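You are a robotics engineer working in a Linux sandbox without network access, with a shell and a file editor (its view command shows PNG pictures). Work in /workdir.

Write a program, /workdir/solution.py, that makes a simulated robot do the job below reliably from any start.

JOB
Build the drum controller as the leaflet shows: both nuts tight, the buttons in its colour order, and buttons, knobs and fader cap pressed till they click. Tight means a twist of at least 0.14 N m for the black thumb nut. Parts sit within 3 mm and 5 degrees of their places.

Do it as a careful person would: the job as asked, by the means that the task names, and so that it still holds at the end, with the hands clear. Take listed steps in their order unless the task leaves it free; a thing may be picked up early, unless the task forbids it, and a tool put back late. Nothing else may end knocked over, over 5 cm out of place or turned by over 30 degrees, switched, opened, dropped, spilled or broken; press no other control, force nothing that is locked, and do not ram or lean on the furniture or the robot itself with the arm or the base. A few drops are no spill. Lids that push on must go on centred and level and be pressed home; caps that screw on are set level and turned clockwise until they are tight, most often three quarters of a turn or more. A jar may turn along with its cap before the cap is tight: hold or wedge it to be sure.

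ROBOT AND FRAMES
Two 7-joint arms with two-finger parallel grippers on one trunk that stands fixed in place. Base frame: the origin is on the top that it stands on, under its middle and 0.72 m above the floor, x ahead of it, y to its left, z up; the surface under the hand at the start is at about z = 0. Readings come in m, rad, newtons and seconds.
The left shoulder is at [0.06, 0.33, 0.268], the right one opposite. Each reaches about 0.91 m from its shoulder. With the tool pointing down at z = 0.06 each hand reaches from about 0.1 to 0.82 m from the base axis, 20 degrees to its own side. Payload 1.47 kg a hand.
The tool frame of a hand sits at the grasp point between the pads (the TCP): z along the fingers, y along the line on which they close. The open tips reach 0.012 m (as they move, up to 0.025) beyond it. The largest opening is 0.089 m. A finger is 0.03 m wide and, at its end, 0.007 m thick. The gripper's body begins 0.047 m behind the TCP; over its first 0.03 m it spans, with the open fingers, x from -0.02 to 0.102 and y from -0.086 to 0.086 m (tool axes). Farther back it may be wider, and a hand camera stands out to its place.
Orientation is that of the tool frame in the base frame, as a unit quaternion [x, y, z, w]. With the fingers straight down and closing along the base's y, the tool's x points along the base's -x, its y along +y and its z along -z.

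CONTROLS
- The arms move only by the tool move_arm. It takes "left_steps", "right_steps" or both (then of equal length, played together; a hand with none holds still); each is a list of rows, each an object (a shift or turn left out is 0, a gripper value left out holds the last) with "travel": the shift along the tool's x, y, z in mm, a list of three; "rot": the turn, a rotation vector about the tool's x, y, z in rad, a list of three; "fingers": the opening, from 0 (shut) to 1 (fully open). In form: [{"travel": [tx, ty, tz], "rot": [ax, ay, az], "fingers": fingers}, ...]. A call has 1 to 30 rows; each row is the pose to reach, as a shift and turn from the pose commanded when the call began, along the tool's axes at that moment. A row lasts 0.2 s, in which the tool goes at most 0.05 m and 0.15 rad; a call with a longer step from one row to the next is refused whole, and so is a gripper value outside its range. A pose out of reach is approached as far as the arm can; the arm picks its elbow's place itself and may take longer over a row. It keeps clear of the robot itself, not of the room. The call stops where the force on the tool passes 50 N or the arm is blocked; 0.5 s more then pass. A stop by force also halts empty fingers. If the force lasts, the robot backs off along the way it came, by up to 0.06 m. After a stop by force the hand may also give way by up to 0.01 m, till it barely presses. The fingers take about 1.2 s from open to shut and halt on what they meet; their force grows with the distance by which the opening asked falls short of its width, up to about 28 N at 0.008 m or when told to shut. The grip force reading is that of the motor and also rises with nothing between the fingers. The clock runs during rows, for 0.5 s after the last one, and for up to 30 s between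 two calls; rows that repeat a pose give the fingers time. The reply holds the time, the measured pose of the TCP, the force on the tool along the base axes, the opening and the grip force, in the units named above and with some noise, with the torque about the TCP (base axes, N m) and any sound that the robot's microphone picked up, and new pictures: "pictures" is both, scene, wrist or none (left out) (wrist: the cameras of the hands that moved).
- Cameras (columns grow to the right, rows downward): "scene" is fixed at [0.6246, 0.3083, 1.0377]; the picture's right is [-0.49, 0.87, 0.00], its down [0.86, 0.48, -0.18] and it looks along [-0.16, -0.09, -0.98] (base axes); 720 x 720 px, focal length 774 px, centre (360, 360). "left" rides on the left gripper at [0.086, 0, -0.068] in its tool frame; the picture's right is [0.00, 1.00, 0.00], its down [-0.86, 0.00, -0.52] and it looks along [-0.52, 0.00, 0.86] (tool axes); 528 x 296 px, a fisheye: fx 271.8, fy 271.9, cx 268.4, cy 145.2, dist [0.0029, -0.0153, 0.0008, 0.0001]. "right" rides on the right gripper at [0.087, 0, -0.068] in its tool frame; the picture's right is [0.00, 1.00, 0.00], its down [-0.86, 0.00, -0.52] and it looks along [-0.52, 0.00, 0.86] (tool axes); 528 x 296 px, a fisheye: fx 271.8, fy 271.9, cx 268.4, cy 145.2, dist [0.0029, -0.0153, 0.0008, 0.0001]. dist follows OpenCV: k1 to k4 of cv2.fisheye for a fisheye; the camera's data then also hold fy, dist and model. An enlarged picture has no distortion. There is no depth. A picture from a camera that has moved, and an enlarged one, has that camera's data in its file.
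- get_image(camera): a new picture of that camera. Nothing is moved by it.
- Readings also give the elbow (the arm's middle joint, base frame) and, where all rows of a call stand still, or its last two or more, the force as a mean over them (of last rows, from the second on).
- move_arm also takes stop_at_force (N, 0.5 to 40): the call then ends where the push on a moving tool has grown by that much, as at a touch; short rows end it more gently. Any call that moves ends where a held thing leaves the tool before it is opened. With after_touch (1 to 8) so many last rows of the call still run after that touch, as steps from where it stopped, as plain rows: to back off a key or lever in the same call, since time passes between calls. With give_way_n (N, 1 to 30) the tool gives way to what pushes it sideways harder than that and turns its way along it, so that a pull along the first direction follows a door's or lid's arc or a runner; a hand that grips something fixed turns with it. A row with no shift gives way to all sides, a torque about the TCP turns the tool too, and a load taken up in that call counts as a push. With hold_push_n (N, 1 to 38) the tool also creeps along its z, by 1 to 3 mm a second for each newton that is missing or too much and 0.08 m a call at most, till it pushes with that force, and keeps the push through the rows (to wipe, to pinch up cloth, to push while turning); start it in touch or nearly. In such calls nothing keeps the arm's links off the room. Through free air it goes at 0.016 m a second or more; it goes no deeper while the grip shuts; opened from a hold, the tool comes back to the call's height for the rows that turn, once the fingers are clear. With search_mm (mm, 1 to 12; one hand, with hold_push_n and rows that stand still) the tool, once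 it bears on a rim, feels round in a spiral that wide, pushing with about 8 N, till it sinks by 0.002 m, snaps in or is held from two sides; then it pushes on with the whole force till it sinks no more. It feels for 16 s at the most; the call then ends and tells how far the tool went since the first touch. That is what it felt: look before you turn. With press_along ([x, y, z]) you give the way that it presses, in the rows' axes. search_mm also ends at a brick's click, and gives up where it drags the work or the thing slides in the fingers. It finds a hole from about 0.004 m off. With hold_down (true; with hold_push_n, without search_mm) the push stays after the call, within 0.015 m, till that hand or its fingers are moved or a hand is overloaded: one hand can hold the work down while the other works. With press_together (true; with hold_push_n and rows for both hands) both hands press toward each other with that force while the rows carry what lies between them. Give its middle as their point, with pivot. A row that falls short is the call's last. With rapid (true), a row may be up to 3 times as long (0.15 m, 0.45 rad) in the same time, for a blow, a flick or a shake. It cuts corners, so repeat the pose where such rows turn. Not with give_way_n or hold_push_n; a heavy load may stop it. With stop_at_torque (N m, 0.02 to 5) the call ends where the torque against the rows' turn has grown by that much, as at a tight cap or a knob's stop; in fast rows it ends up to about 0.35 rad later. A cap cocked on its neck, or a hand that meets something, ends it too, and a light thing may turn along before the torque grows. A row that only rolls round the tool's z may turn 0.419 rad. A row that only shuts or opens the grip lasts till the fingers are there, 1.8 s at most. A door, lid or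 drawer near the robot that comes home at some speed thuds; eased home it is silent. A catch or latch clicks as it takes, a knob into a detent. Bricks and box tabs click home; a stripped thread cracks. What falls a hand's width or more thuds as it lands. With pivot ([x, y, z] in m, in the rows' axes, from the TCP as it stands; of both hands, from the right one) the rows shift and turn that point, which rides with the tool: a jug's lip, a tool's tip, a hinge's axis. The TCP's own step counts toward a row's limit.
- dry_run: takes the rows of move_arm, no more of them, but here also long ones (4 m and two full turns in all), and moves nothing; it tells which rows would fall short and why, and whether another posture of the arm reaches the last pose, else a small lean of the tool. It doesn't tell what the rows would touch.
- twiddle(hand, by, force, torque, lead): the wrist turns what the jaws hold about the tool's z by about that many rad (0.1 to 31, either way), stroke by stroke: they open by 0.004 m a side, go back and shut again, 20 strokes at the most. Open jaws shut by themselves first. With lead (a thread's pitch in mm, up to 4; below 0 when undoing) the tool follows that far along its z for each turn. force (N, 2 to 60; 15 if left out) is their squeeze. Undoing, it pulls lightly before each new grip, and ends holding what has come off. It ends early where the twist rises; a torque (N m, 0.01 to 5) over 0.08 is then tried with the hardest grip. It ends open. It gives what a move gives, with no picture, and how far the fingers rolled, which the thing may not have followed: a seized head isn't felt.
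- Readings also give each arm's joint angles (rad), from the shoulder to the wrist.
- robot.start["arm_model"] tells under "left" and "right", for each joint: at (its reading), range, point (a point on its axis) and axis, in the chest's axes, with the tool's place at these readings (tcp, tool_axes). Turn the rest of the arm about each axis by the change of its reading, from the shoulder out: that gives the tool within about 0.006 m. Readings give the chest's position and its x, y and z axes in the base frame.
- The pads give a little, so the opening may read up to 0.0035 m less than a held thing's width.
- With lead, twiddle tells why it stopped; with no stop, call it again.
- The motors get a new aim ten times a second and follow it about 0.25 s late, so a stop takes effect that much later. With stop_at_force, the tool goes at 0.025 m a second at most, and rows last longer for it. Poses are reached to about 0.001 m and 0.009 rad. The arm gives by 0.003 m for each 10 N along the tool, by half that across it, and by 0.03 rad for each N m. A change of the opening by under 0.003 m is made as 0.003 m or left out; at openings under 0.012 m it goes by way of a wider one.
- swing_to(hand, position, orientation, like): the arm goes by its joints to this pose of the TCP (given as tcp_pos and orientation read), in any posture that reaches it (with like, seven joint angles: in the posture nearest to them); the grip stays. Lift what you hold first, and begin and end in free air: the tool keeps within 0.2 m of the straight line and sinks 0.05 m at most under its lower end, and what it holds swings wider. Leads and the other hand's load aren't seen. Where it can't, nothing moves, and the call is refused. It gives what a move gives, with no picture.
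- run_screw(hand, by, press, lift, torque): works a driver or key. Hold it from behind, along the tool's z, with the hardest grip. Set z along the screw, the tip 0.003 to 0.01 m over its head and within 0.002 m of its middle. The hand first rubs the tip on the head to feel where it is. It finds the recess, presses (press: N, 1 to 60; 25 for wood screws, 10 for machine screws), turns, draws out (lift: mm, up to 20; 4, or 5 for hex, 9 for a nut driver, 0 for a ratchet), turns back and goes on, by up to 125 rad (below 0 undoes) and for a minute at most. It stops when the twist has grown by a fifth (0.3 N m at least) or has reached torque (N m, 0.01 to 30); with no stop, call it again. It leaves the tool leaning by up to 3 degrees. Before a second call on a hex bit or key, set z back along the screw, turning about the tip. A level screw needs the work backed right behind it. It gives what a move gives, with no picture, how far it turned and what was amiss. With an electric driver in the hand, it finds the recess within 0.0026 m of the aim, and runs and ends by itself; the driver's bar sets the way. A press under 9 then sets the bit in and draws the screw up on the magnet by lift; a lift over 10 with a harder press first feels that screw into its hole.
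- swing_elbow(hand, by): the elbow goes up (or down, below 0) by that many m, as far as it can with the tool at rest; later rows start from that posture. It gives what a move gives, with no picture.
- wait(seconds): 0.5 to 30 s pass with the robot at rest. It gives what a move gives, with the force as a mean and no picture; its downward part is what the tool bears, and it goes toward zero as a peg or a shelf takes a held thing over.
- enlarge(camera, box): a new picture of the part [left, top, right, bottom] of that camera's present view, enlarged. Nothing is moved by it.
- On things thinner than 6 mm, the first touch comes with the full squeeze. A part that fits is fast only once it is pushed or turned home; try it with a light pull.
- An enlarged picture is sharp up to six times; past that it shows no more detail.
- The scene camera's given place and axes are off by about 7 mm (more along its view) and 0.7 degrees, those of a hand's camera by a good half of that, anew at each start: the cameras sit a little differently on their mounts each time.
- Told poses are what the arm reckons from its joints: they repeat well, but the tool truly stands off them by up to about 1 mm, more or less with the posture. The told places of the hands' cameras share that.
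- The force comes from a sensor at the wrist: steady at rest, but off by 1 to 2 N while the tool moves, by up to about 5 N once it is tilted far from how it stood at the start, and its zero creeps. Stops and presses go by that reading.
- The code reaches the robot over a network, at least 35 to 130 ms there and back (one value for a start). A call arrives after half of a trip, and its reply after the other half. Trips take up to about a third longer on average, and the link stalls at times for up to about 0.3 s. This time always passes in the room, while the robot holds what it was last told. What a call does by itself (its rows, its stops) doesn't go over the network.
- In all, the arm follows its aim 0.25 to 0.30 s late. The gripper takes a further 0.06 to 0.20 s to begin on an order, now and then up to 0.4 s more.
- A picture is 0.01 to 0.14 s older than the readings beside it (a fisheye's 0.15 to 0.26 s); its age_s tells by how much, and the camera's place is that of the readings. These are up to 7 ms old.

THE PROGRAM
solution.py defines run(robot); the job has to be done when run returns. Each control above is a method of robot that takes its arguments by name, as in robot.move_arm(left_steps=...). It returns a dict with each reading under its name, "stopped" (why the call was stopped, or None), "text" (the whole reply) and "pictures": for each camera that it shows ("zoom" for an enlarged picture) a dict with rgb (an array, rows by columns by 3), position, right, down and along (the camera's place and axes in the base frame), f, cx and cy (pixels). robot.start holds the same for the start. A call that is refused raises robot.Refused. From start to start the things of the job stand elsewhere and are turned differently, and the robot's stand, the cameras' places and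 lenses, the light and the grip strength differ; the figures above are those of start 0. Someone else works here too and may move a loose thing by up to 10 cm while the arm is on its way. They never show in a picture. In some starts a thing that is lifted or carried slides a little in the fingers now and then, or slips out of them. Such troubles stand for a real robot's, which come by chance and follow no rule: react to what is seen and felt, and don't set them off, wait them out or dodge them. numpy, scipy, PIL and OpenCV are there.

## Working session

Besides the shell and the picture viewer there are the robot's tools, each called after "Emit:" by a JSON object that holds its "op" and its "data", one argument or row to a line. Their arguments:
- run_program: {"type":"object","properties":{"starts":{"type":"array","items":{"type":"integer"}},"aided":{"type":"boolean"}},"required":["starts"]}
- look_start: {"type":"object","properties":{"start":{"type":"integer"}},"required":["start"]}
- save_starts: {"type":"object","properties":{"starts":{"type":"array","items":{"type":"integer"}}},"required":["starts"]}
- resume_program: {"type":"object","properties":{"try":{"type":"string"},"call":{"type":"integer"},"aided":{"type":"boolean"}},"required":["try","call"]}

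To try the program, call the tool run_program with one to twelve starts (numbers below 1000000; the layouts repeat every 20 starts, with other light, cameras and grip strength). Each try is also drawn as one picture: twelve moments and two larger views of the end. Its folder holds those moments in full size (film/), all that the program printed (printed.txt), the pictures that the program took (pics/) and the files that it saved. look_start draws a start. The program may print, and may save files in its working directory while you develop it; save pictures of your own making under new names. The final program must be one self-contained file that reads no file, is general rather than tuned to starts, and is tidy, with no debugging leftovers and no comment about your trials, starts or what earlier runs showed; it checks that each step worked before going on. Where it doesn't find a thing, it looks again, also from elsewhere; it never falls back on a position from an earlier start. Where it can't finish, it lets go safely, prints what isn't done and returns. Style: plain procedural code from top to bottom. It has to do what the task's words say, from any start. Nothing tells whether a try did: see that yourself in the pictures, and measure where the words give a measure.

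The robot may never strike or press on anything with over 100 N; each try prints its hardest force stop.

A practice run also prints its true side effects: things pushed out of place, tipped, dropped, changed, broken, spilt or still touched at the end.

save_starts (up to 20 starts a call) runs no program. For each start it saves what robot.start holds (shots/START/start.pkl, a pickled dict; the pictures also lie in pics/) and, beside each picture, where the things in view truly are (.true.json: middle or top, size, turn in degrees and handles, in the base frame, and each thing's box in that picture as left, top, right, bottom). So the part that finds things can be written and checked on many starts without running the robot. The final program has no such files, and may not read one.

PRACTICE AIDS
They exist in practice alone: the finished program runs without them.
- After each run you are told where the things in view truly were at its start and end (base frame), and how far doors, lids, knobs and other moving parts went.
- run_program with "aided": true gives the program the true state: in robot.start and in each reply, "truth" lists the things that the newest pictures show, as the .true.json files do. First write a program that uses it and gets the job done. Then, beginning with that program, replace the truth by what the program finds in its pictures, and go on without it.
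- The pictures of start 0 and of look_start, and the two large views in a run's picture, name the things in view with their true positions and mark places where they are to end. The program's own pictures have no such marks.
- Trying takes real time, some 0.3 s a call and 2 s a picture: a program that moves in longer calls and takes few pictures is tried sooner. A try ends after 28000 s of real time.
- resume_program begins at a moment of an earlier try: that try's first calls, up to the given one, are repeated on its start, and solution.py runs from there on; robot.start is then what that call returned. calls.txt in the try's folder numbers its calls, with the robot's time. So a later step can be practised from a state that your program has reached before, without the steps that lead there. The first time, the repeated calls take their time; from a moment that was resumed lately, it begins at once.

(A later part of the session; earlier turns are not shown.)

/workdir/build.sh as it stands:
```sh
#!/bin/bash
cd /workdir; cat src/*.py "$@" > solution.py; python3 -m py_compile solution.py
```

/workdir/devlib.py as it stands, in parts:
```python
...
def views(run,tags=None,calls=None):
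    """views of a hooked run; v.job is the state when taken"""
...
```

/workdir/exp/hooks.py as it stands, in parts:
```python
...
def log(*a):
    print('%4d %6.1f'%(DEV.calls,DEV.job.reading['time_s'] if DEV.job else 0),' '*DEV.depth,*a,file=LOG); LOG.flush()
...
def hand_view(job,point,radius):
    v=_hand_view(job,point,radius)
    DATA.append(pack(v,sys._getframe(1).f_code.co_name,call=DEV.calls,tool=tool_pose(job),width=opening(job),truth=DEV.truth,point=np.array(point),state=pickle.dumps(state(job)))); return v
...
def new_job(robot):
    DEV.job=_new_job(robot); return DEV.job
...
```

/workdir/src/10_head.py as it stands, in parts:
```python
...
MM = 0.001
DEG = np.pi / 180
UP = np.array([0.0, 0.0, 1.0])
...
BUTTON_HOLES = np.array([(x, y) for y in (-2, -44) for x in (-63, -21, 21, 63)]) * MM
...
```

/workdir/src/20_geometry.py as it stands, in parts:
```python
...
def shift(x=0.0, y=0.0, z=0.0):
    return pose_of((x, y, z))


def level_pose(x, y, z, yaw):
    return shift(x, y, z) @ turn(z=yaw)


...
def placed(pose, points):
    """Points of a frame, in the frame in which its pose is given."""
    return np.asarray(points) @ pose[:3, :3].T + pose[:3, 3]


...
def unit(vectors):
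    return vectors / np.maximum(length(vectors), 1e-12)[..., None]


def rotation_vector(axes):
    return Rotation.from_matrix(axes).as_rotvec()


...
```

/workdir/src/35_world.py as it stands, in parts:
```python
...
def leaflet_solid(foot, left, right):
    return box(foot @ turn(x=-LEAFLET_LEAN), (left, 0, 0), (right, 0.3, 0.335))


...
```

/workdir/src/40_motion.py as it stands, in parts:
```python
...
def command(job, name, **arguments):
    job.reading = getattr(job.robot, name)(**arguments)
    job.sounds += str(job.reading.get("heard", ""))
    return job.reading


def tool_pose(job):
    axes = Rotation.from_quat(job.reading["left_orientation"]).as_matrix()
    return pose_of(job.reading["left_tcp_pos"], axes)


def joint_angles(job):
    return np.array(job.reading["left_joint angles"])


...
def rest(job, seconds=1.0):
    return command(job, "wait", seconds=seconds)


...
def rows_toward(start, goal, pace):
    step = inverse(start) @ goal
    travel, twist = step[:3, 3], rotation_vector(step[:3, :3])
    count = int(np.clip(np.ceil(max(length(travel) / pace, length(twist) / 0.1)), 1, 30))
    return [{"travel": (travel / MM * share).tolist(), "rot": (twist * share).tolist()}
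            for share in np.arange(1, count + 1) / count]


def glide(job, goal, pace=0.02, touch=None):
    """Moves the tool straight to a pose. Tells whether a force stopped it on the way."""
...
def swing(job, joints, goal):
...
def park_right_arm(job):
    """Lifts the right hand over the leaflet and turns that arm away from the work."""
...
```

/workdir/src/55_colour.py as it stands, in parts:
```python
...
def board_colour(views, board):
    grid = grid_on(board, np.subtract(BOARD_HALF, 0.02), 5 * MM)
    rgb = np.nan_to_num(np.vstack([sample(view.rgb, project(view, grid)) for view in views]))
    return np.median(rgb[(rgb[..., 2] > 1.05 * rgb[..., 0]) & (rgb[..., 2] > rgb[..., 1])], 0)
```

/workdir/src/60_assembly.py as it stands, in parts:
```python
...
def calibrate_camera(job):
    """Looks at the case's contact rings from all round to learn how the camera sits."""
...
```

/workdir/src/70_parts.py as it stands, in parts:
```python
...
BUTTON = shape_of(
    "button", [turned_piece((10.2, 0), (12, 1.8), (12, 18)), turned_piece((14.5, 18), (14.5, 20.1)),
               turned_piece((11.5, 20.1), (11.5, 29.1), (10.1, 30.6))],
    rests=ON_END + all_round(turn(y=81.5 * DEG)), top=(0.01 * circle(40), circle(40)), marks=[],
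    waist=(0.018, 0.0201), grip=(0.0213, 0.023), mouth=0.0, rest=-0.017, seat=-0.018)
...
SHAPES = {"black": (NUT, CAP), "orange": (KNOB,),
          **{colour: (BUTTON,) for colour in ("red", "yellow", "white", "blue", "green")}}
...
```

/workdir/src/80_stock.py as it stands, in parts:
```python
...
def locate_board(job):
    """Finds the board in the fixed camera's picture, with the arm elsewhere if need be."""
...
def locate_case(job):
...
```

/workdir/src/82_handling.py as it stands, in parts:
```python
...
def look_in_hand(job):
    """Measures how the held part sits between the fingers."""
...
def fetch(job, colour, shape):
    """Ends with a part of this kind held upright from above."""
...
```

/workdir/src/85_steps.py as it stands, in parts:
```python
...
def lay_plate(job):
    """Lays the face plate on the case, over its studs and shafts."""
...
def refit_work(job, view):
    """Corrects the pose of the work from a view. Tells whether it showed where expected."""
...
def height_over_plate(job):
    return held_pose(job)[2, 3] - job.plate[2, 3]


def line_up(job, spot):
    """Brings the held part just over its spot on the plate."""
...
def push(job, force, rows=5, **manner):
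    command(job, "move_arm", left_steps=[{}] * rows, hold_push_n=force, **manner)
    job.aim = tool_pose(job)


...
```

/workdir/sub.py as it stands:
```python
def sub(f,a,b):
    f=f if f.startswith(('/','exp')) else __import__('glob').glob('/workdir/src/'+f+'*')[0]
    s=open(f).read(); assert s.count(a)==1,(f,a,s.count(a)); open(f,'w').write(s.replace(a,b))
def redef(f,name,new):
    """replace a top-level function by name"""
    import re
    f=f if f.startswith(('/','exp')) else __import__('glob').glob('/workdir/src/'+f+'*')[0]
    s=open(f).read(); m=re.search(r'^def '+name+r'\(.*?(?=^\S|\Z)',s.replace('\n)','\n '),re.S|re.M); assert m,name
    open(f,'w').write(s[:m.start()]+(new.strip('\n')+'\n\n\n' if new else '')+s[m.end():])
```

```bash
cd /workdir && cut -c1-190 runs/013_start0/log.txt | head -130
```

```text
   0    0.0  look_around 
   7   10.2   calibrate_camera 
  52   69.5   locate_plate 
  56   76.9    fit_plate -> 1.00 [0.59 0.02 0.  ] [ 0.    0.   -0.26]
  56   76.9   take_stock 
  62   90.5    inspect -> (0.90) red button [798. 262.  24.] t0 s0.89 [red drum button e[-0.15  0.87  0.3 ] t0]
  69  100.8    inspect -> (0.92) green button [695. 278.  24.] t0 s0.85 [green drum button e[-0.12  0.05  0.3 ] t0]
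  77  111.7    inspect -> (0.90) white button [643. 274.  24.] t0 s0.80 [white drum button e[0.69 0.4  0.3 ] t0]
  88  126.8    inspect -> (0.42) white button [ 600. -130.   11.] t82 s0.10 
  97  139.2    inspect -> (0.87) blue button [588. 287.  24.] t0 s0.78 [blue drum button e[0.38 0.17 0.3 ] t0]
 105  149.8    inspect -> (0.93) white button [512. 267.  24.] t0 s0.78 [white drum button e[0.21 0.8  0.3 ] t0]
 111  158.2    inspect -> (0.91) red button [468. 297.  24.] t0 s0.81 [red drum button e[ 0.59 -0.29  0.3 ] t0]
 117  167.0    inspect -> (0.93) green button [385. 289.  24.] t0 s0.87 [green drum button e[ 0.66 -0.05  0.3 ] t0]
 123  175.3    inspect -> (0.73) black fader cap [356.  40.  16.] t0 s0.83 [fader cap e[ 0.91  0.39 -0.5 ] t0]
 129  183.9    inspect -> (0.77) black thumb nut [352. 123.  16.] t0 s0.69 [black thumb nut e[ 0.33  0.38 -0.03] t0]
 138  198.2    inspect -> (0.61) black thumb nut [326. 337.  10.] t90 s0.68 [black thumb nut e[-0.13  0.01 -0.83] t90]
 145  210.1    inspect -> (0.73) yellow button [309. 209.  24.] t0 s0.79 [yellow drum button e[0.68 0.22 0.3 ] t0]
 151  220.9    inspect -> (0.80) orange knob [236. 231.  18.] t0 s0.81 [orange encoder knob e[ 0.15 -0.18 -0.45] t0]
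 157  231.5    inspect -> (0.79) orange knob [208. 117.  18.] t0 s0.84 [orange encoder knob e[-0.39 -0.04 -0.45] t0]
 157  231.5   take_stock -> 13 parts
 157  231.5  lay_plate 
 157  231.5   take_plate 
 162  240.0    fit_plate -> 0.99 [0.75 1.11 0.  ] [ 0.    0.   -0.01]
 167  249.6    fit_plate -> 0.89 [-0.7  -0.24 -2.14] [-0.21 -1.04  0.35]
 170  253.6   fit_plate -> 0.96 [ 0.12 -0.17 -0.26] [ 0.03 -0.07 -0.01]
 173  257.7   fit_plate -> 0.99 [-0.21  0.02  0.08] [-0.03 -0.07  0.06]
 176  260.3   fit_plate -> 0.99 [ 0.17 -0.04 -0.17] [-0.02 -0.14 -0.  ]
 179  264.9   fit_plate -> 0.94 [-0.33  0.05  0.17] [-0.07  0.29 -0.03]
 181  268.6   look_at_work 
 184  272.4    fit_plate -> 0.98 [-0.48 -1.16  0.  ] [0.   0.   0.02]
 184  272.4  fit_small_part ======== black thumb nut [-99.  48.] real 312
 184  272.4   pick_up black thumb nut [352. 123.  16.] t0 s0.69 [black thumb nut e[ 0.33  0.38 -0.03] t0] lean 0 w22 cost 0.0 drop 0.0 right 0
 189  278.0    score in pick_up 0.77
 192  283.6   pick_up -> w 22.1
 192  283.6   set_in 
 196  288.7    look_in_hand -> [ 0.31 -0.12  0.05] [-0.   -0.25 -0.  ] [black thumb nut e[0.28 0.72 0.03] t0]
 197  288.7    fit_plate -> 0.97 [-0.04 -0.14  0.  ] [ 0.    0.   -0.05]
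 203  295.9    settle_on -> [605.38  77.97  89.85] left [-0.58  0.03 -0.75]
 204  295.9    * move_arm {'stop_at_force': 4} tcp [605.2  77.8  83. ] F [-0.1, -0.3, 0.0] w 0.0221   stopped in row 6 (left hand): the force on the tool changed by as much as was asked; the
 204  297.7   set_in -> foot off [ 0.17 -0.03  6.15]
 204  297.7   screw_tight 
 205  297.7    * twiddle {} tcp [604.8  77.3  78.7] F [-0.1, -0.1, -0.2] w 0.0337 20.071  
 206  361.4    * twiddle {} tcp [604.   77.5  76.4] F [-0.3, -0.2, -0.2] w 0.0323 15.708  
 207  422.0    * twiddle {} tcp [604.6  77.2  75.5] F [-0.3, -0.1, -0.2] w 0.0323 2.304  the twist at the wrist rose to the torque asked for
 208  447.8  fit_small_part ======== black thumb nut [99. 48.] real 591
 208  447.8   stand_in_reach 
 208  447.8    pick_up black thumb nut [326. 337.  10.] t90 s0.68 [black thumb nut e[-0.13  0.01 -0.83] t90] lean 0 w22 cost 5.6 drop 0.0 right 0
 213  460.1     score in pick_up 0.84
 216  465.6    pick_up -> w 21.1
 216  465.6    set_down 
 232  490.4     inspect -> (0.68) black thumb nut [280.  74.  19.] t89 s0.68 [black thumb nut e[ 0.32 -0.2  -0.65] t90]
 232  490.4   stand_in_reach 
 232  490.4    pick_up black thumb nut [280.  74.  19.] t89 s0.68 [black thumb nut e[ 0.32 -0.2  -0.65] t90] lean 0 w22 cost 5.0 drop 0.0 right 0
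 236  499.2     score in pick_up 0.80
 239  504.8    pick_up -> w 21.1
 239  504.8    set_down 
 254  526.5     inspect -> (0.68) black thumb nut [282.  76.  20.] t90 s0.67 [black thumb nut e[ 0.82 -0.46 -0.27] t90]
 254  526.5   stand_in_reach 
 254  526.5    pick_up black thumb nut [282.  76.  20.] t90 s0.67 [black thumb nut e[ 0.82 -0.46 -0.27] t90] lean 0 w22 cost 5.0 drop 0.0 right 0
 258  534.6     score in pick_up 0.79
 261  540.1    pick_up -> w 21.5
 261  540.1    set_down 
 276  562.0     inspect -> (0.67) black thumb nut [280.  74.  20.] t89 s0.69 [black thumb nut e[ 0.21  0.2  -0.27] t90]
 276  562.0   stand_in_reach 
 276  562.0    pick_up black thumb nut [280.  74.  20.] t89 s0.69 [black thumb nut e[ 0.21  0.2  -0.27] t90] lean 0 w22 cost 5.0 drop 0.0 right 0
 280  570.0     score in pick_up 0.78
 283  575.5    pick_up -> w 21.5
 283  575.5    set_down 
 298  597.2     inspect -> (0.69) black thumb nut [279.  74.  20.] t89 s0.69 [black thumb nut e[-0.17  0.1  -0.47] t90]
 298  597.2   stand_in_reach 
 298  597.2    pick_up black thumb nut [279.  74.  20.] t89 s0.69 [black thumb nut e[-0.17  0.1  -0.47] t90] lean 0 w22 cost 5.0 drop 0.0 right 0
 302  605.2     score in pick_up 0.79
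 305  610.8    pick_up -> w 21.1
 305  610.8    set_down 
 320  632.4     inspect -> (0.69) black thumb nut [280.  73.  19.] t89 s0.68 [black thumb nut e[-0.1   0.41 -0.76] t90]
 320  632.4   stand_in_reach 
 320  632.4    pick_up black thumb nut [280.  73.  19.] t89 s0.68 [black thumb nut e[-0.1   0.41 -0.76] t90] lean 0 w22 cost 5.0 drop 0.0 right 0
 324  640.5     score in pick_up 0.78
 327  645.8    pick_up -> w 21.1
 327  645.8    set_down 
 342  667.2     inspect -> (0.68) black thumb nut [279.  73.  20.] t90 s0.67 [black thumb nut e[ 0.08  0.45 -0.06] t90]
 342  667.2   !! TROUBLE in fit_small_part : the thumb nut would not stand upright
 344  670.7  fit_small_part ======== blue button [-63.  -2.] real 805
 344  670.7   pick_up blue button [588. 287.  24.] t0 s0.78 [blue drum button e[0.38 0.17 0.3 ] t0] lean 0 w23 cost 0.0 drop 0.0 right 0
 349  677.2    score in pick_up 0.87
 352  683.3   pick_up -> w 22.4
 352  683.3   set_in 
 356  688.2    look_in_hand -> [-0.09 -0.15 -0.09] [ 0.01 -0.2   0.  ] [blue drum button e[ 0.49 -0.43  0.49] t0]
 357  688.2    fit_plate -> 0.99 [0.42 0.37 0.  ] [0.   0.   0.08]
 363  695.4    settle_on -> [573.25 130.33  97.21] left [-0.05 -0.63 -0.91]
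 364  695.4    * move_arm {'stop_at_force': 4} tcp [573.4 129.9  92.6] F [-0.2, -0.2, -0.4] w 0.0224   stopped in row 6 (left hand): the force on the tool changed by as much as was asked; th
 365  697.3    * move_arm {'hold_push_n': 10, 'search_mm': 3} tcp [571.  129.1  77.6] F [-0.4, 0.0, 1.2] w 0.0224   stopped in row 5 (left hand): it sank and bears again, or is held from two
 365  706.9   set_in -> foot off [  0.72   1.   -16.58]
 367  709.6   press_home 
 370  712.2    * move_arm {'hold_push_n': 15} tcp [574.6 129.8  85.8] F [-6.0, 2.3, 15.6] w 0.0   
 371  713.9    * move_arm {'hold_push_n': 25} tcp [574.3 130.1  84.8] F [-11.7, 4.7, 24.6] w 0.0  snap 
 372  717.2  fit_small_part ======== green button [-21.  -2.] real 871
 372  717.2   pick_up green button [385. 289.  24.] t0 s0.87 [green drum button e[ 0.66 -0.05  0.3 ] t0] lean 0 w23 cost 0.0 drop 0.0 right 0
 376  722.6    score in pick_up 0.95
 379  728.0   pick_up -> w 22.4
 379  728.0   set_in 
 382  731.8    look_in_hand -> [ 0.15 -0.15  0.02] [-0.   -0.08 -0.  ] [green drum button e[ 0.75 -0.68  0.88] t0]
 383  731.8    fit_plate -> 0.97 [1.41 0.68 0.  ] [ 0.    0.   -0.07]
 389  738.9    settle_on -> [530.   133.88  97.42] left [-0.1  -0.48 -0.42]
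 390  742.3   set_in -> foot off [ -0.11   0.5  -16.52]
 392  745.0   press_home 
 395  747.7    * move_arm {'hold_push_n': 15} tcp [532.3 133.3  85.9] F [-4.8, 1.1, 15.7] w 0.0   
 396  749.4    * move_arm {'hold_push_n': 25} tcp [531.8 133.3  84.9] F [-10.2, 4.4, 24.0] w 0.0  snap 
 397  752.6  fit_small_part ======== green button [21. -2.] real 911
 397  752.6   pick_up green button [695. 278.  24.] t0 s0.85 [green drum button e[0.88 1.05 0.3 ] t0] lean 0 w23 cost 0.0 drop 0.0 right 0
 402  758.9    score in pick_up 0.95
 405  764.2   pick_up -> w 22.8
 405  764.2   set_in 
 409  768.6    look_in_hand -> [0.12 0.07 0.07] [ 0.01  0.84 -0.  ] [green drum button e[ 0.61 -0.24  0.23] t0]
 410  768.6    fit_plate -> 1.00 [-0.19  0.11  0.  ] [0. 0. 0.]
 412  771.7    settle_on -> [488.62 137.76  97.47] left [-0.12  0.14  0.03]
 413  775.4   set_in -> foot off [ -0.69  -0.04 -16.87]
 415  778.0   press_home 
 418  780.8    * move_arm {'hold_push_n': 15} tcp [489.4 137.2  85.9] F [-4.2, 1.8, 13.9] w 0.0   
 419  782.4    * move_arm {'hold_push_n': 25} tcp [489.6 137.1  85.6] F [-10.7, 3.7, 24.9] w 0.0   
 420  784.0    * move_arm {'hold_push_n': 32} tcp [489.1 137.3  84.8] F [-14.7, 5.4, 33.2] w 0.0  snap 
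 421  787.3  fit_small_part ======== white button [63. -2.] real 955
 421  787.3   pick_up white button [643. 274.  24.] t0 s0.80 [white drum button e[0.69 0.4  0.3 ] t0] lean 0 w23 cost 0.0 drop 0.0 right 0
 426  793.0    score in pick_up 0.83
 429  798.5   pick_up -> w 22.8
 429  798.5   set_in 
 433  804.4    look_in_hand -> [0.15 0.04 0.07] [ 0.02  0.55 -0.  ] [white drum button e[ 1.45 -0.34  0.34] t0]
 434  804.4    fit_plate -> 1.00 [-0.18  0.17  0.  ] [ 0.    0.   -0.03]
 440  812.2    settle_on -> [447.06 141.39  97.36] left [-0.66 -0.49 -0.76]
 441  812.2    * move_arm {'stop_at_force': 4} tcp [446.8 141.2  92.4] F [0.1, -0.3, -0.2] w 0.0228   stopped in row 5 (left hand): the force on the tool changed by as much as was asked; the
```

View /workdir/runs/013_start0/film.png

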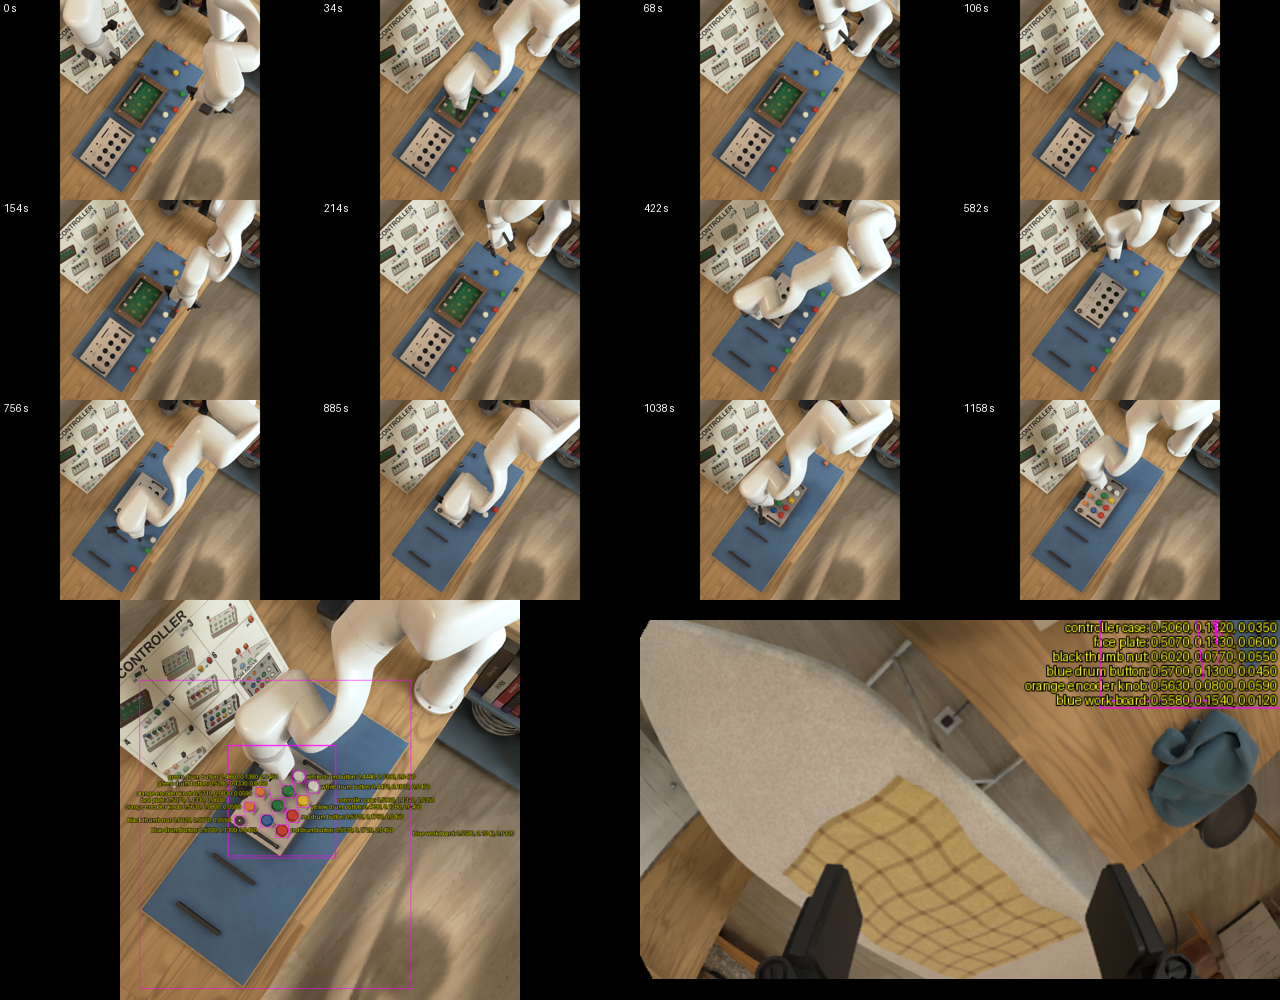

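```bash
cd /workdir && tail -n +131 runs/013_start0/log.txt | grep -v "pick_up\|set_in $\|press_home" | cut -c1-140 | sed 's/move_arm//; s/stopped in row.*: //' | tail -52
```

```text
 496  901.5  fit_small_part ======== red button [-21. -44.] real 1106
 507  917.3    look_in_hand -> [-0.03 -0.18 -0.03] [ 0.    0.07 -0.  ] [red drum button e[-0.06 -0.31  0.43] t0]
 508  917.3    fit_plate -> 1.00 [-0.05  0.26  0.  ] [0.   0.   0.04]
 514  924.4    settle_on -> [531.84 175.56  97.47] left [ 0.26 -0.16  0.23]
 515  924.4    *  {'stop_at_force': 4} tcp [531.6 175.7  93.6] F [0.2, -0.6, 0.0] w 0.0228   the force
 516  926.1    *  {'hold_push_n': 10, 'search_mm': 3} tcp [530.1 174.7  76.5] F [0.7, -0.9, 0.7] w 0.0228  snap stopped in row 5 (le
 516  935.0   set_in -> foot off [  0.9    0.69 -17.96]
 521  941.9  fit_small_part ======== yellow button [ 21. -44.] real 1166
 533  958.0    look_in_hand -> [ 0.31 -0.18  0.07] [-0.01  0.9  -0.  ] [yellow drum button e[0.47 0.31 0.02] t0]
 534  958.0    fit_plate -> 0.98 [0.93 0.25 0.  ] [0.  0.  0.1]
 540  964.9    settle_on -> [489.12 178.55  97.48] left [ 0.28  0.25 -0.38]
 541  964.9    *  {'stop_at_force': 4} tcp [489.6 178.6  77.7] F [-0.5, -0.3, 1.5] w 0.0228   the for
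 541  968.6   set_in -> foot off [ -0.46   0.   -16.78]
 546  973.8    *  {'hold_push_n': 15} tcp [490.6 178.3  85.6] F [-5.4, 1.8, 15.7] w 0.0   
 547  975.5    *  {'hold_push_n': 25} tcp [490.2 178.6  84.9] F [-9.9, 3.6, 24.1] w 0.0  snap 
 548  978.8  fit_small_part ======== white button [ 63. -44.] real 1217
 559  992.4    look_in_hand -> [-0.06  0.02  0.09] [ 0.01  0.59 -0.  ] [white drum button e[1.24 0.02 0.51] t0]
 560  992.4    fit_plate -> 0.95 [-0.03  0.19  0.  ] [0.  0.  0.1]
 562  995.6    settle_on -> [447.37 181.86  97.49] left [ 0.03  0.14 -0.09]
 563  995.6    *  {'stop_at_force': 4} tcp [447.3 181.6  77.9] F [0.2, -0.2, 0.1] w 0.0228   the forc
 563  999.3   set_in -> foot off [  0.02   0.13 -16.59]
 568 1004.7    *  {'hold_push_n': 15} tcp [448.1 181.2  84.6] F [-2.7, 1.2, 12.8] w 0.0  snap 
 569 1008.0  fit_small_part ======== orange knob [-60.  48.] real 1257
 580 1023.2    look_in_hand -> [-0.09  0.27  0.09] [ 0.   -0.47 -0.  ] [orange encoder knob e[ 0.73  0.2  -0.54] t0]
 581 1023.2    fit_plate -> 1.00 [-0.46 -0.25  0.  ] [0.   0.   0.02]
 587 1030.1    settle_on -> [562.56  80.61  92.19] left [-0.16 -0.41 -0.09]
 588 1030.1    *  {'stop_at_force': 4} tcp [562.7  80.1  80.2] F [0.3, -0.9, -0.4] w 0.0201   the for
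 588 1033.0   set_in -> foot off [-0.15  0.45  3.01]
 593 1038.0    *  {'hold_push_n': 15} tcp [564.3  80.2  92.2] F [-4.2, 1.8, 14.3] w 0.0   
 594 1039.6    *  {'hold_push_n': 25} tcp [564.5  80.   90.9] F [-11.8, 4.4, 26.8] w 0.0  snap 
 595 1042.9  fit_small_part ======== orange knob [-18.  48.] real 1305
 595 1042.9   stand_in_reach 
 603 1058.0    set_down 
 615 1079.2     inspect -> (0.81) orange knob [327. 280.  18.] t0 s0.77 [orange encoder knob e[ 0.53 -0.04 -0.45] t0]
 626 1094.5    look_in_hand -> [0.04 0.1  0.16] [-0.   -0.17  0.  ] [orange encoder knob e[1.2  0.21 0.09] t0]
 627 1094.5    fit_plate -> 0.87 [ 0.05 -0.05  0.  ] [0.   0.   0.02]
 633 1102.5    settle_on -> [520.26  83.52  91.66] left [ 0.14 -0.52  0.04]
 634 1102.5    *  {'stop_at_force': 4} tcp [520.6  82.9  79.7] F [-0.1, 0.0, 0.3] w 0.0201   the forc
 634 1105.5   set_in -> foot off [-0.25  0.45  3.04]
 639 1110.9    *  {'hold_push_n': 15} tcp [521.7  83.8  92.1] F [-5.3, 3.3, 15.9] w 0.0   
 640 1112.6    *  {'hold_push_n': 25} tcp [521.9  83.3  91.2] F [-9.8, 5.7, 25.2] w 0.0  snap 
 641 1115.9  fit_small_part ======== black fader cap [42. 48.] real 1394
 653 1134.8    look_in_hand -> [ 0.52 -0.    0.16] [-0.    0.28  0.  ] [fader cap e[ 0.91  0.72 -0.46] t0]
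 654 1134.8    fit_plate -> 1.00 [-0.09  0.45  0.  ] [0.   0.   0.01]
 660 1142.0    settle_on -> [460.93  88.3   88.96] left [-0.03 -0.9  -0.06]
 661 1142.0    *  {'stop_at_force': 4} tcp [461.6  88.   85.3] F [0.3, -0.3, -0.6] w 0.0221   the forc
 662 1143.5    *  {'hold_push_n': 10, 'search_mm': 3} tcp [460.8  88.   78.6] F [-0.2, -0.6, 0.7] w 0.0221   stopped in row 5 (left 
 662 1146.1   set_in -> foot off [-0.17  0.47  2.64]
 667 1151.1    *  {'hold_push_n': 15} tcp [462.   87.2  89.9] F [-6.1, 2.7, 15.4] w 0.0   
 668 1152.7    *  {'hold_push_n': 25} tcp [462.1  87.   89.7] F [-10.5, 5.5, 25.2] w 0.0   
 669 1154.4    *  {'hold_push_n': 32} tcp [462.4  86.7  88.6] F [-13.2, 6.9, 31.8] w 0.0  snap 
 670 1157.7  END real 1453
```

```bash
cd /workdir
cat > exp/quick.py <<'E'

def quick_start(job,plate=True):
    T=job.robot.start['truth']
    park_right_arm(job); locate_board(job); locate_case(job); calibrate_camera(job)
    pl=[t for t in T if t['name']=='face plate'][0]
    job.board=level_pose(*pl['centre'][:2],0.009,pl['yaw']*DEG)@shift(0.217,-0.025)
    job.board_rgb=board_colour([hand_view(job,job.case[:3,3],0.2)],job.board)
    job.plate=level_pose(*pl['centre'][:2],0.026,pl['yaw']*DEG)
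    L=[t for t in T if t['name']=='leaflet'][0]; job.leaflet=leaflet_solid(level_pose(*L['centre'][:2],0,L['yaw']*DEG)@shift(y=-0.1),-0.24,0.24)
    for t in T:
        if t['size'][0]>0.05: continue
        col=t['name'].split()[0].replace('fader','black'); sh=[x for x in SHAPES[col] if x.name in t['name']][0]
        job.parts.append(SimpleNamespace(colour=col,shape=sh,pose=level_pose(*t['centre'][:2],round(t['foot_top_z'][0]/0.009)*0.009,t['yaw']*DEG),score=1,exact=t['tilt']<3))
E
cat > exp/mech2.py <<'E'

def run(robot):
    job=new_job(robot); quick_start(job); lay_plate(job)
    fetch(job,'blue',BUTTON); line_up(job,BUTTON_HOLES[1])
    goal=shift(*placed(job.plate,(*BUTTON_HOLES[1],0.003))-placed(job.aim,job.in_tool[:3,3]))@job.aim
    out=unit((goal[:3,3]-job.arm.point[0])*[1,1,0]); tan=np.cross(UP,out); B=np.array([out,tan,UP])
    for mode in 'ABCD':
        for d in (out,-out,tan,-tan):
            g=shift(*d*0.9*MM)@goal
            glide(job,shift(z=0.004)@g,0.004); glide(job,shift(z=-0.021)@g,1.5*MM,touch=3)
            p0=tool_pose(job); t0=job.reading['time_s']
            if height_over_plate(job)>-0.01:
                if mode=='A': glide(job,shift(z=-0.015)@job.aim,MM,touch=9)
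                if mode=='B': push(job,6,15,give_way_n=1)
                if mode=='C': command(job,'move_arm',left_steps=rows_toward(job.aim,shift(z=-0.015)@job.aim,MM),give_way_n=1,stop_at_force=9); job.aim=tool_pose(job)
                if mode=='D': command(job,'move_arm',left_steps=[{'rot':[0,0,a]} for a in (0,0,.08,.16,.24,.16,.08,0,-.08,-.16,-.24,-.16,-.08,0,0)],hold_push_n=4); job.aim=tool_pose(job)
            p1=tool_pose(job)
            print(mode,B@d,'touch',B@(p0-goal)[:3,3]*1e3,'end',B@(p1-goal)[:3,3]*1e3,'rot',B@rotation_vector(p1[:3,:3]@goal[:3,:3].T)/DEG,'F',B@job.reading['left_wrist_force'],'%.1fs'%(job.reading['time_s']-t0),job.sounds)
            if 'snap' in job.sounds: return
            if height_over_plate(job)<-0.01: goal[:2,3]=p1[:2,3]
            glide(job,shift(z=goal[2,3]+0.004-job.aim[2,3])@job.aim,0.003)
            swing(job,joint_angles(job),shift(z=0.015)@goal); rest(job)
            refit_work(job, hand_view(job, placed(tool_pose(job), (0.01, 0, 0.06)), 0.08)); look_in_hand(job)
            goal=shift(*placed(job.plate,(*BUTTON_HOLES[1],0.003))-placed(goal,job.in_tool[:3,3]))@goal
E
./build.sh exp/quick.py exp/mech2.py exp/hooks.py
```

```text
(no output)
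```

Emit:
{"op": "run_program", "data": {
  "starts": [0,20],
  "aided": true
}}

```text
start 0: the program ran to its end; ended at 301 s after 215 calls; force stops 0; side effects: pad button4 is still touched; picture: runs/014_start0/film.png
truly, at the start (base frame, m): controller case middle [0.51, 0.133, 0.035], turned 175.0 degrees; face plate middle [0.771, 0.11, 0.038], turned 175.0 degrees; black thumb nut middle [0.326, 0.337, 0.011], turned 176.0 degrees; black thumb nut middle [0.352, 0.123, 0.016], turned 65.0 degrees; red drum button middle [0.467, 0.297, 0.024], turned -108.0 degrees; red drum button middle [0.798, 0.261, 0.024], turned -152.0 degrees; yellow drum button middle [0.308, 0.209, 0.024], turned 6.0 degrees; white drum button middle [0.642, 0.274, 0.024], turned 155.0 degrees; blue drum button middle [0.588, 0.287, 0.024], turned 10.0 degrees; green drum button middle [0.384, 0.289, 0.024], turned 21.0 degrees; green drum button middle [0.695, 0.278, 0.024], turned -141.0 degrees; white drum button middle [0.512, 0.266, 0.024], turned 175.0 degrees; orange encoder knob middle [0.208, 0.117, 0.018], turned 126.0 degrees; orange encoder knob middle [0.236, 0.231, 0.018], turned 108.0 degrees; fader cap middle [0.355, 0.04, 0.017], turned -129.0 degrees; leaflet middle [0.387, -0.169, 0.133], turned 169.0 degrees
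truly, at the end (base frame, m): controller case middle [0.51, 0.134, 0.035], turned 175.0 degrees; face plate middle [0.509, 0.134, 0.06], turned 175.0 degrees; black thumb nut middle [0.326, 0.337, 0.011], turned 176.0 degrees; black thumb nut middle [0.352, 0.123, 0.016], turned 65.0 degrees; red drum button middle [0.467, 0.297, 0.024], turned -108.0 degrees; red drum button middle [0.798, 0.261, 0.024], turned -152.0 degrees; yellow drum button middle [0.308, 0.209, 0.024], turned 6.0 degrees; white drum button middle [0.642, 0.274, 0.024], turned 155.0 degrees; blue drum button middle [0.53, 0.134, 0.081], turned -75.0 degrees; green drum button middle [0.384, 0.289, 0.024], turned 21.0 degrees; green drum button middle [0.695, 0.278, 0.024], turned -141.0 degrees; white drum button middle [0.512, 0.267, 0.024], turned 175.0 degrees; orange encoder knob middle [0.208, 0.117, 0.018], turned 126.0 degrees; orange encoder knob middle [0.236, 0.231, 0.018], turned 108.0 degrees; fader cap middle [0.355, 0.04, 0.017], turned -129.0 degrees; blue work board middle [0.557, 0.154, 0.012], turned 175.0 degrees
A [1. 0. 0.] touch [ 1.   -0.16 -4.15] end [ 1.9  -0.22 -4.15] rot [ 0.07  0.23 -0.14] F [-0.17  0.15 -0.5 ] 1.8s 
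A [-1. -0.  0.] touch [-0.38 -0.01 -4.45] end [ -0.4   -0.23 -19.95] rot [ 0.18  0.19 -0.14] F [ 0.08 -0.18 -0.5 ] 3.6s 
A [0. 1. 0.] touch [ 0.49  0.21 -4.13] end [ 0.18  0.19 -4.23] rot [ 0.03  0.12 -0.14] F [-0.49 -0.64  0.4 ] 2.0s 
A [-0. -1.  0.] touch [ 0.27 -0.72 -4.17] end [  0.22  -1.39 -19.57] rot [ 0.18  0.19 -0.14] F [-0.03 -0.45 -0.2 ] 3.6s 
B [1. 0. 0.] touch [ 0.98  0.21 -3.57] end [ -0.02   0.01 -20.87] rot [ 0.06 -0.13 -0.14] F [-0.99 -1.28  6.5 ] 3.6s 
B [-1. -0.  0.] touch [-0.2   0.15 -7.31] end [ -0.05  -0.22 -20.71] rot [ 0.1  -0.03 -0.23] F [-1.67 -0.15  8.3 ] 3.7s 
B [0. 1. 0.] touch [ 0.57  0.25 -3.74] end [ 1.06  0.13 -4.04] rot [ 0.17 -0.17 -0.14] F [-1.31 -0.76  6.  ] 3.6s 
B [-0. -1.  0.] touch [  0.42  -0.91 -20.78] end [  0.42  -0.91 -20.78] rot [ 0.03  0.12 -0.14] F [ 0.21 -0.24  0.6 ] 0.0s 
C [1. 0. 0.] touch [ 1.03 -0.03 -4.09] end [ 0.98 -0.16 -4.19] rot [ 0.1  -0.03 -0.14] F [-0.48 -0.42 -0.2 ] 1.8s 
C [-1. -0.  0.] touch [ -0.91  -0.19 -20.51] end [ -0.91  -0.19 -20.51] rot [ 0.1  -0.03 -0.14] F [-0.03 -0.45 -0.2 ] 0.0s 
C [0. 1. 0.] touch [ 0.43  0.51 -3.74] end [ 0.19  0.3  -3.84] rot [ 0.1  -0.03 -0.14] F [-0.36 -0.69  0.5 ] 1.9s 
C [-0. -1.  0.] touch [ -0.25  -0.76 -20.78] end [ -0.25  -0.76 -20.78] rot [ 0.1  -0.03 -0.14] F [-0.09 -0.04  0.7 ] 0.0s 
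D [1. 0. 0.] touch [ 1.36  0.04 -3.19] end [  1.47  -0.24 -20.89] rot [-0.01  0.01  0.02] F [-0.85 -0.57  5.  ] 3.6s 
D [-1. -0.  0.] touch [ -0.71  -0.48 -20.75] end [ -0.71  -0.48 -20.75] rot [-0.01  0.01  0.18] F [ 0.28 -0.42  0.  ] 0.0s 
D [0. 1. 0.] touch [ 0.4   0.52 -3.72] end [ -0.11  -0.34 -17.62] rot [ 0.21 -0.07  0.02] F [ 0.38 -3.52  1.1 ] 3.7s 
D [-0. -1.  0.] touch [  0.19  -1.04 -20.37] end [  0.19  -1.04 -20.37] rot [ 0.21 -0.07  0.02] F [-0.07 -0.35  1.2 ] 0.0s

start 20: the program ran to its end; ended at 289 s after 215 calls; force stops 0; side effects: pad button4 is still touched; picture: runs/014_start20/film.png
truly, at the start (base frame, m): controller case middle [0.51, 0.133, 0.035], turned 175.0 degrees; face plate middle [0.771, 0.11, 0.038], turned 175.0 degrees; black thumb nut middle [0.325, 0.337, 0.011], turned 176.0 degrees; black thumb nut middle [0.352, 0.123, 0.016], turned 65.0 degrees; red drum button middle [0.467, 0.297, 0.024], turned -108.0 degrees; red drum button middle [0.797, 0.262, 0.024], turned -152.0 degrees; yellow drum button middle [0.308, 0.209, 0.024], turned 6.0 degrees; white drum button middle [0.642, 0.274, 0.024], turned 155.0 degrees; blue drum button middle [0.588, 0.287, 0.024], turned 10.0 degrees; green drum button middle [0.384, 0.289, 0.024], turned 21.0 degrees; green drum button middle [0.694, 0.278, 0.024], turned -141.0 degrees; white drum button middle [0.512, 0.267, 0.024], turned 175.0 degrees; orange encoder knob middle [0.208, 0.117, 0.018], turned 126.0 degrees; orange encoder knob middle [0.236, 0.231, 0.018], turned 108.0 degrees; fader cap middle [0.355, 0.04, 0.017], turned -129.0 degrees; leaflet middle [0.387, -0.169, 0.133], turned 169.0 degrees
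truly, at the end (base frame, m): controller case middle [0.51, 0.134, 0.035], turned 175.0 degrees; face plate middle [0.509, 0.135, 0.06], turned 175.0 degrees; black thumb nut middle [0.325, 0.337, 0.011], turned 176.0 degrees; black thumb nut middle [0.352, 0.123, 0.016], turned 65.0 degrees; red drum button middle [0.467, 0.297, 0.024], turned -108.0 degrees; red drum button middle [0.797, 0.262, 0.024], turned -152.0 degrees; yellow drum button middle [0.308, 0.209, 0.024], turned 6.0 degrees; white drum button middle [0.642, 0.274, 0.024], turned 155.0 degrees; blue drum button middle [0.53, 0.135, 0.08], turned -74.0 degrees; green drum button middle [0.384, 0.289, 0.024], turned 21.0 degrees; green drum button middle [0.695, 0.278, 0.024], turned -141.0 degrees; white drum button middle [0.512, 0.267, 0.024], turned 175.0 degrees; orange encoder knob middle [0.208, 0.117, 0.018], turned 126.0 degrees; orange encoder knob middle [0.236, 0.231, 0.018], turned 108.0 degrees; fader cap middle [0.355, 0.041, 0.017], turned -129.0 degrees; blue work board middle [0.557, 0.154, 0.012], turned 175.0 degrees
A [ 1. -0.  0.] touch [ 0.98 -0.48 -1.97] end [ 1.11 -0.53 -2.07] rot [ 0.13  0.08 -0.03] F [-0.15 -0.17  0.4 ] 2.0s 
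A [-1.  0.  0.] touch [-0.85 -0.39 -2.81] end [ -0.7   -0.22 -17.51] rot [ 0.13  0.08 -0.03] F [ 0.17 -0.15  0.1 ] 3.6s 
A [-0.  1.  0.] touch [ 0.37  0.98 -0.91] end [ 0.98  0.8  -1.01] rot [ 0.13  0.08 -0.03] F [0.11 0.26 0.7 ] 2.0s 
A [ 0. -1.  0.] touch [  0.6   -1.2  -18.97] end [  0.6   -1.2  -18.97] rot [ 0.13  0.08 -0.03] F [ 0.35 -0.07  0.5 ] 0.0s 
B [ 1. -0.  0.] touch [ 1.49 -0.47 -2.37] end [ 1.49 -0.47 -2.37] rot [ 0.27 -0.21 -0.02] F [-1.21  0.04  6.7 ] 3.6s 
B [-1.  0.  0.] touch [-0.22 -0.86 -2.51] end [  0.54  -0.86 -19.21] rot [ 0.13  0.08 -0.03] F [0.37 0.15 4.7 ] 3.6s 
B [-0.  1.  0.] touch [ 0.12  1.24 -1.16] end [ 1.52  0.74 -1.36] rot [ 0.69  0.61 -0.19] F [-0.71  0.14  6.2 ] 3.7s 
B [ 0. -1.  0.] touch [  0.88  -0.91 -19.48] end [  0.88  -0.91 -19.48] rot [ 0.05 -0.14 -0.19] F [-0.08  0.18  0.6 ] 0.0s 
C [ 1. -0.  0.] touch [ 1.06 -0.06 -2.62] end [ 1.32 -0.17 -2.62] rot [ 0.05 -0.14 -0.19] F [-0.45  0.03  0.4 ] 1.5s 
C [-1.  0.  0.] touch [-0.47 -0.22 -2.35] end [ -0.62  -0.39 -16.55] rot [-0.44 -0.81 -0.19] F [ 2.04 -0.99  0.6 ] 3.6s 
C [-0.  1.  0.] touch [ 0.28  1.13 -1.37] end [ 0.41  1.08 -1.37] rot [ 0.23 -0.32 -0.19] F [0.33 0.25 0.6 ] 1.8s 
C [ 0. -1.  0.] touch [  0.7   -1.09 -19.32] end [  0.7   -1.09 -19.32] rot [-0.23  0.09 -0.19] F [ 0.06 -0.41  0.6 ] 0.0s 
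D [ 1. -0.  0.] touch [ 1.2  -0.08 -2.94] end [  1.74  -0.61 -19.34] rot [ 0.12 -0.28  0.06] F [-0.92 -0.92  3.5 ] 3.6s 
D [-1.  0.  0.] touch [ 0.25 -0.69 -3.2 ] end [ -0.45  -1.09 -17.  ] rot [-0.49  0.06 -0.11] F [ 0.99 -3.16  1.4 ] 3.6s 
D [-0.  1.  0.] touch [ 0.16  0.41 -1.76] end [ 0.19 -0.45 -2.36] rot [-0.19  0.2   0.13] F [-0.93 -2.45  3.4 ] 3.6s 
D [ 0. -1.  0.] touch [  0.55  -1.44 -18.6 ] end [  0.55  -1.44 -18.6 ] rot [-0.02  0.01  0.14] F [ 1.36 -0.41 -0.7 ] 0.0s
```

```bash
cd /workdir; tail -n 3 runs/014_*/log.txt | cut -c1-200; grep "fit_plate\|look_in_hand" runs/014_start0/log.txt | tail -34 | cut -c1-90 | paste - - 
```

```text
==> runs/014_start0/log.txt <==
 214  300.8  fit_plate -> 0.94 [0.17 0.12 0.  ] [0.  0.  0.1]
 215  300.8  look_in_hand -> [-0.14  0.   -0.07] [ 0.   -0.01  0.  ] [blue drum button e[0.65 0.65 0.49] t2]
 215  300.8  END real 487

==> runs/014_start20/log.txt <==
 214  289.0  fit_plate -> 0.99 [0.23 0.2  0.  ] [0.   0.   0.01]
 215  289.0  look_in_hand -> [0.56 0.16 0.05] [ 0.01 -0.03  0.  ] [blue drum button e[-0.13 -1.27  1.43] t3]
 215  289.0  END real 510
  85  119.1  look_in_hand -> [ 0.01 -0.2   0.05] [-0.    0.07 -0.  ] [blue drum button e[ 	  86  119.1  fit_plate -> 0.99 [0.14 0.33 0.  ] [ 0.    0.   -0.02]
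  99  135.0  fit_plate -> 0.95 [-0.93  0.2   0.  ] [ 0.    0.   -0.07]	 100  135.0  look_in_hand -> [-0.56 -0.03 -0.09] [ 0.01  0.03 -0.  ] [blue drum button e[0
 107  147.3  fit_plate -> 0.96 [ 1.27 -0.12  0.  ] [0.   0.   0.05]	 108  147.3  look_in_hand -> [ 0.27  0.48 -0.02] [ 0.01 -0.12  0.  ] [blue drum button e[-
 115  156.9  fit_plate -> 0.97 [-0.29 -0.41  0.  ] [0.   0.   0.01]	 116  156.9  look_in_hand -> [-0.4  -0.3  -0.06] [-0.01  0.04 -0.  ] [blue drum button e[0
 123  169.1  fit_plate -> 1.00 [0.22 0.67 0.  ] [ 0.    0.   -0.05]	 124  169.1  look_in_hand -> [ 0.09 -0.03 -0.01] [ 0.   -0.03 -0.  ] [blue drum button e[ 
 131  181.4  fit_plate -> 0.97 [ 0.38 -0.2   0.  ] [0.   0.   0.19]	 132  181.4  look_in_hand -> [ 0.11 -0.   -0.06] [0.01 0.32 0.  ] [blue drum button e[0.13
 139  194.0  fit_plate -> 1.00 [ 0.01 -0.08  0.  ] [ 0.    0.   -0.01]	 140  194.0  look_in_hand -> [0.33 0.19 0.02] [ 0.02  0.34 -0.  ] [blue drum button e[ 0.2
 147  205.1  fit_plate -> 0.95 [-0.29 -0.27  0.  ] [ 0.    0.   -0.08]	 148  205.1  look_in_hand -> [-0.17 -0.34 -0.06] [-0.01 -0.03  0.  ] [blue drum button e[ 
 154  215.7  fit_plate -> 1.00 [0.19 0.16 0.  ] [0.   0.   0.05]	 155  215.7  look_in_hand -> [0.16 0.11 0.01] [ 0.01 -0.12 -0.  ] [blue drum button e[-0.0
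 162  225.0  fit_plate -> 0.95 [-0.58  0.13  0.  ] [ 0.    0.   -0.02]	 163  225.0  look_in_hand -> [-0.3  -0.04 -0.08] [ 0.01 -0.07 -0.  ] [blue drum button e[-
 169  235.5  fit_plate -> 0.99 [ 0.39 -0.2   0.  ] [ 0.    0.   -0.08]	 170  235.5  look_in_hand -> [0.26 0.09 0.03] [ 0.02  0.04 -0.  ] [blue drum button e[ 0.4
 177  244.9  fit_plate -> 0.98 [-0.06 -0.08  0.  ] [0. 0. 0.]	 178  244.9  look_in_hand -> [-0.34 -0.08 -0.05] [ 0.01 -0.05 -0.  ] [blue drum button e[ 
 184  255.5  fit_plate -> 1.00 [0.35 0.33 0.  ] [0.   0.   0.03]	 185  255.5  look_in_hand -> [0.21 0.41 0.01] [ 0.02  0.12 -0.  ] [blue drum button e[ 0.4
 192  267.7  fit_plate -> 0.90 [-0.76 -0.25  0.  ] [ 0.    0.   -0.07]	 193  267.7  look_in_hand -> [-0.03 -0.38 -0.04] [-0.01 -0.05  0.  ] [blue drum button e[ 
 199  278.2  fit_plate -> 0.97 [ 0.62 -0.19  0.  ] [0.   0.   0.03]	 200  278.2  look_in_hand -> [-0.04 -0.   -0.03] [ 0.01 -0.05 -0.  ] [blue drum button e[ 
 207  290.3  fit_plate -> 0.97 [-0.07 -0.37  0.  ] [0.   0.   0.07]	 208  290.3  look_in_hand -> [ 0.06  0.04 -0.05] [0.01 1.88 0.  ] [blue drum button e[0.66
 214  300.8  fit_plate -> 0.94 [0.17 0.12 0.  ] [0.  0.  0.1]	 215  300.8  look_in_hand -> [-0.14  0.   -0.07] [ 0.   -0.01  0.  ] [blue drum button e[0
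```

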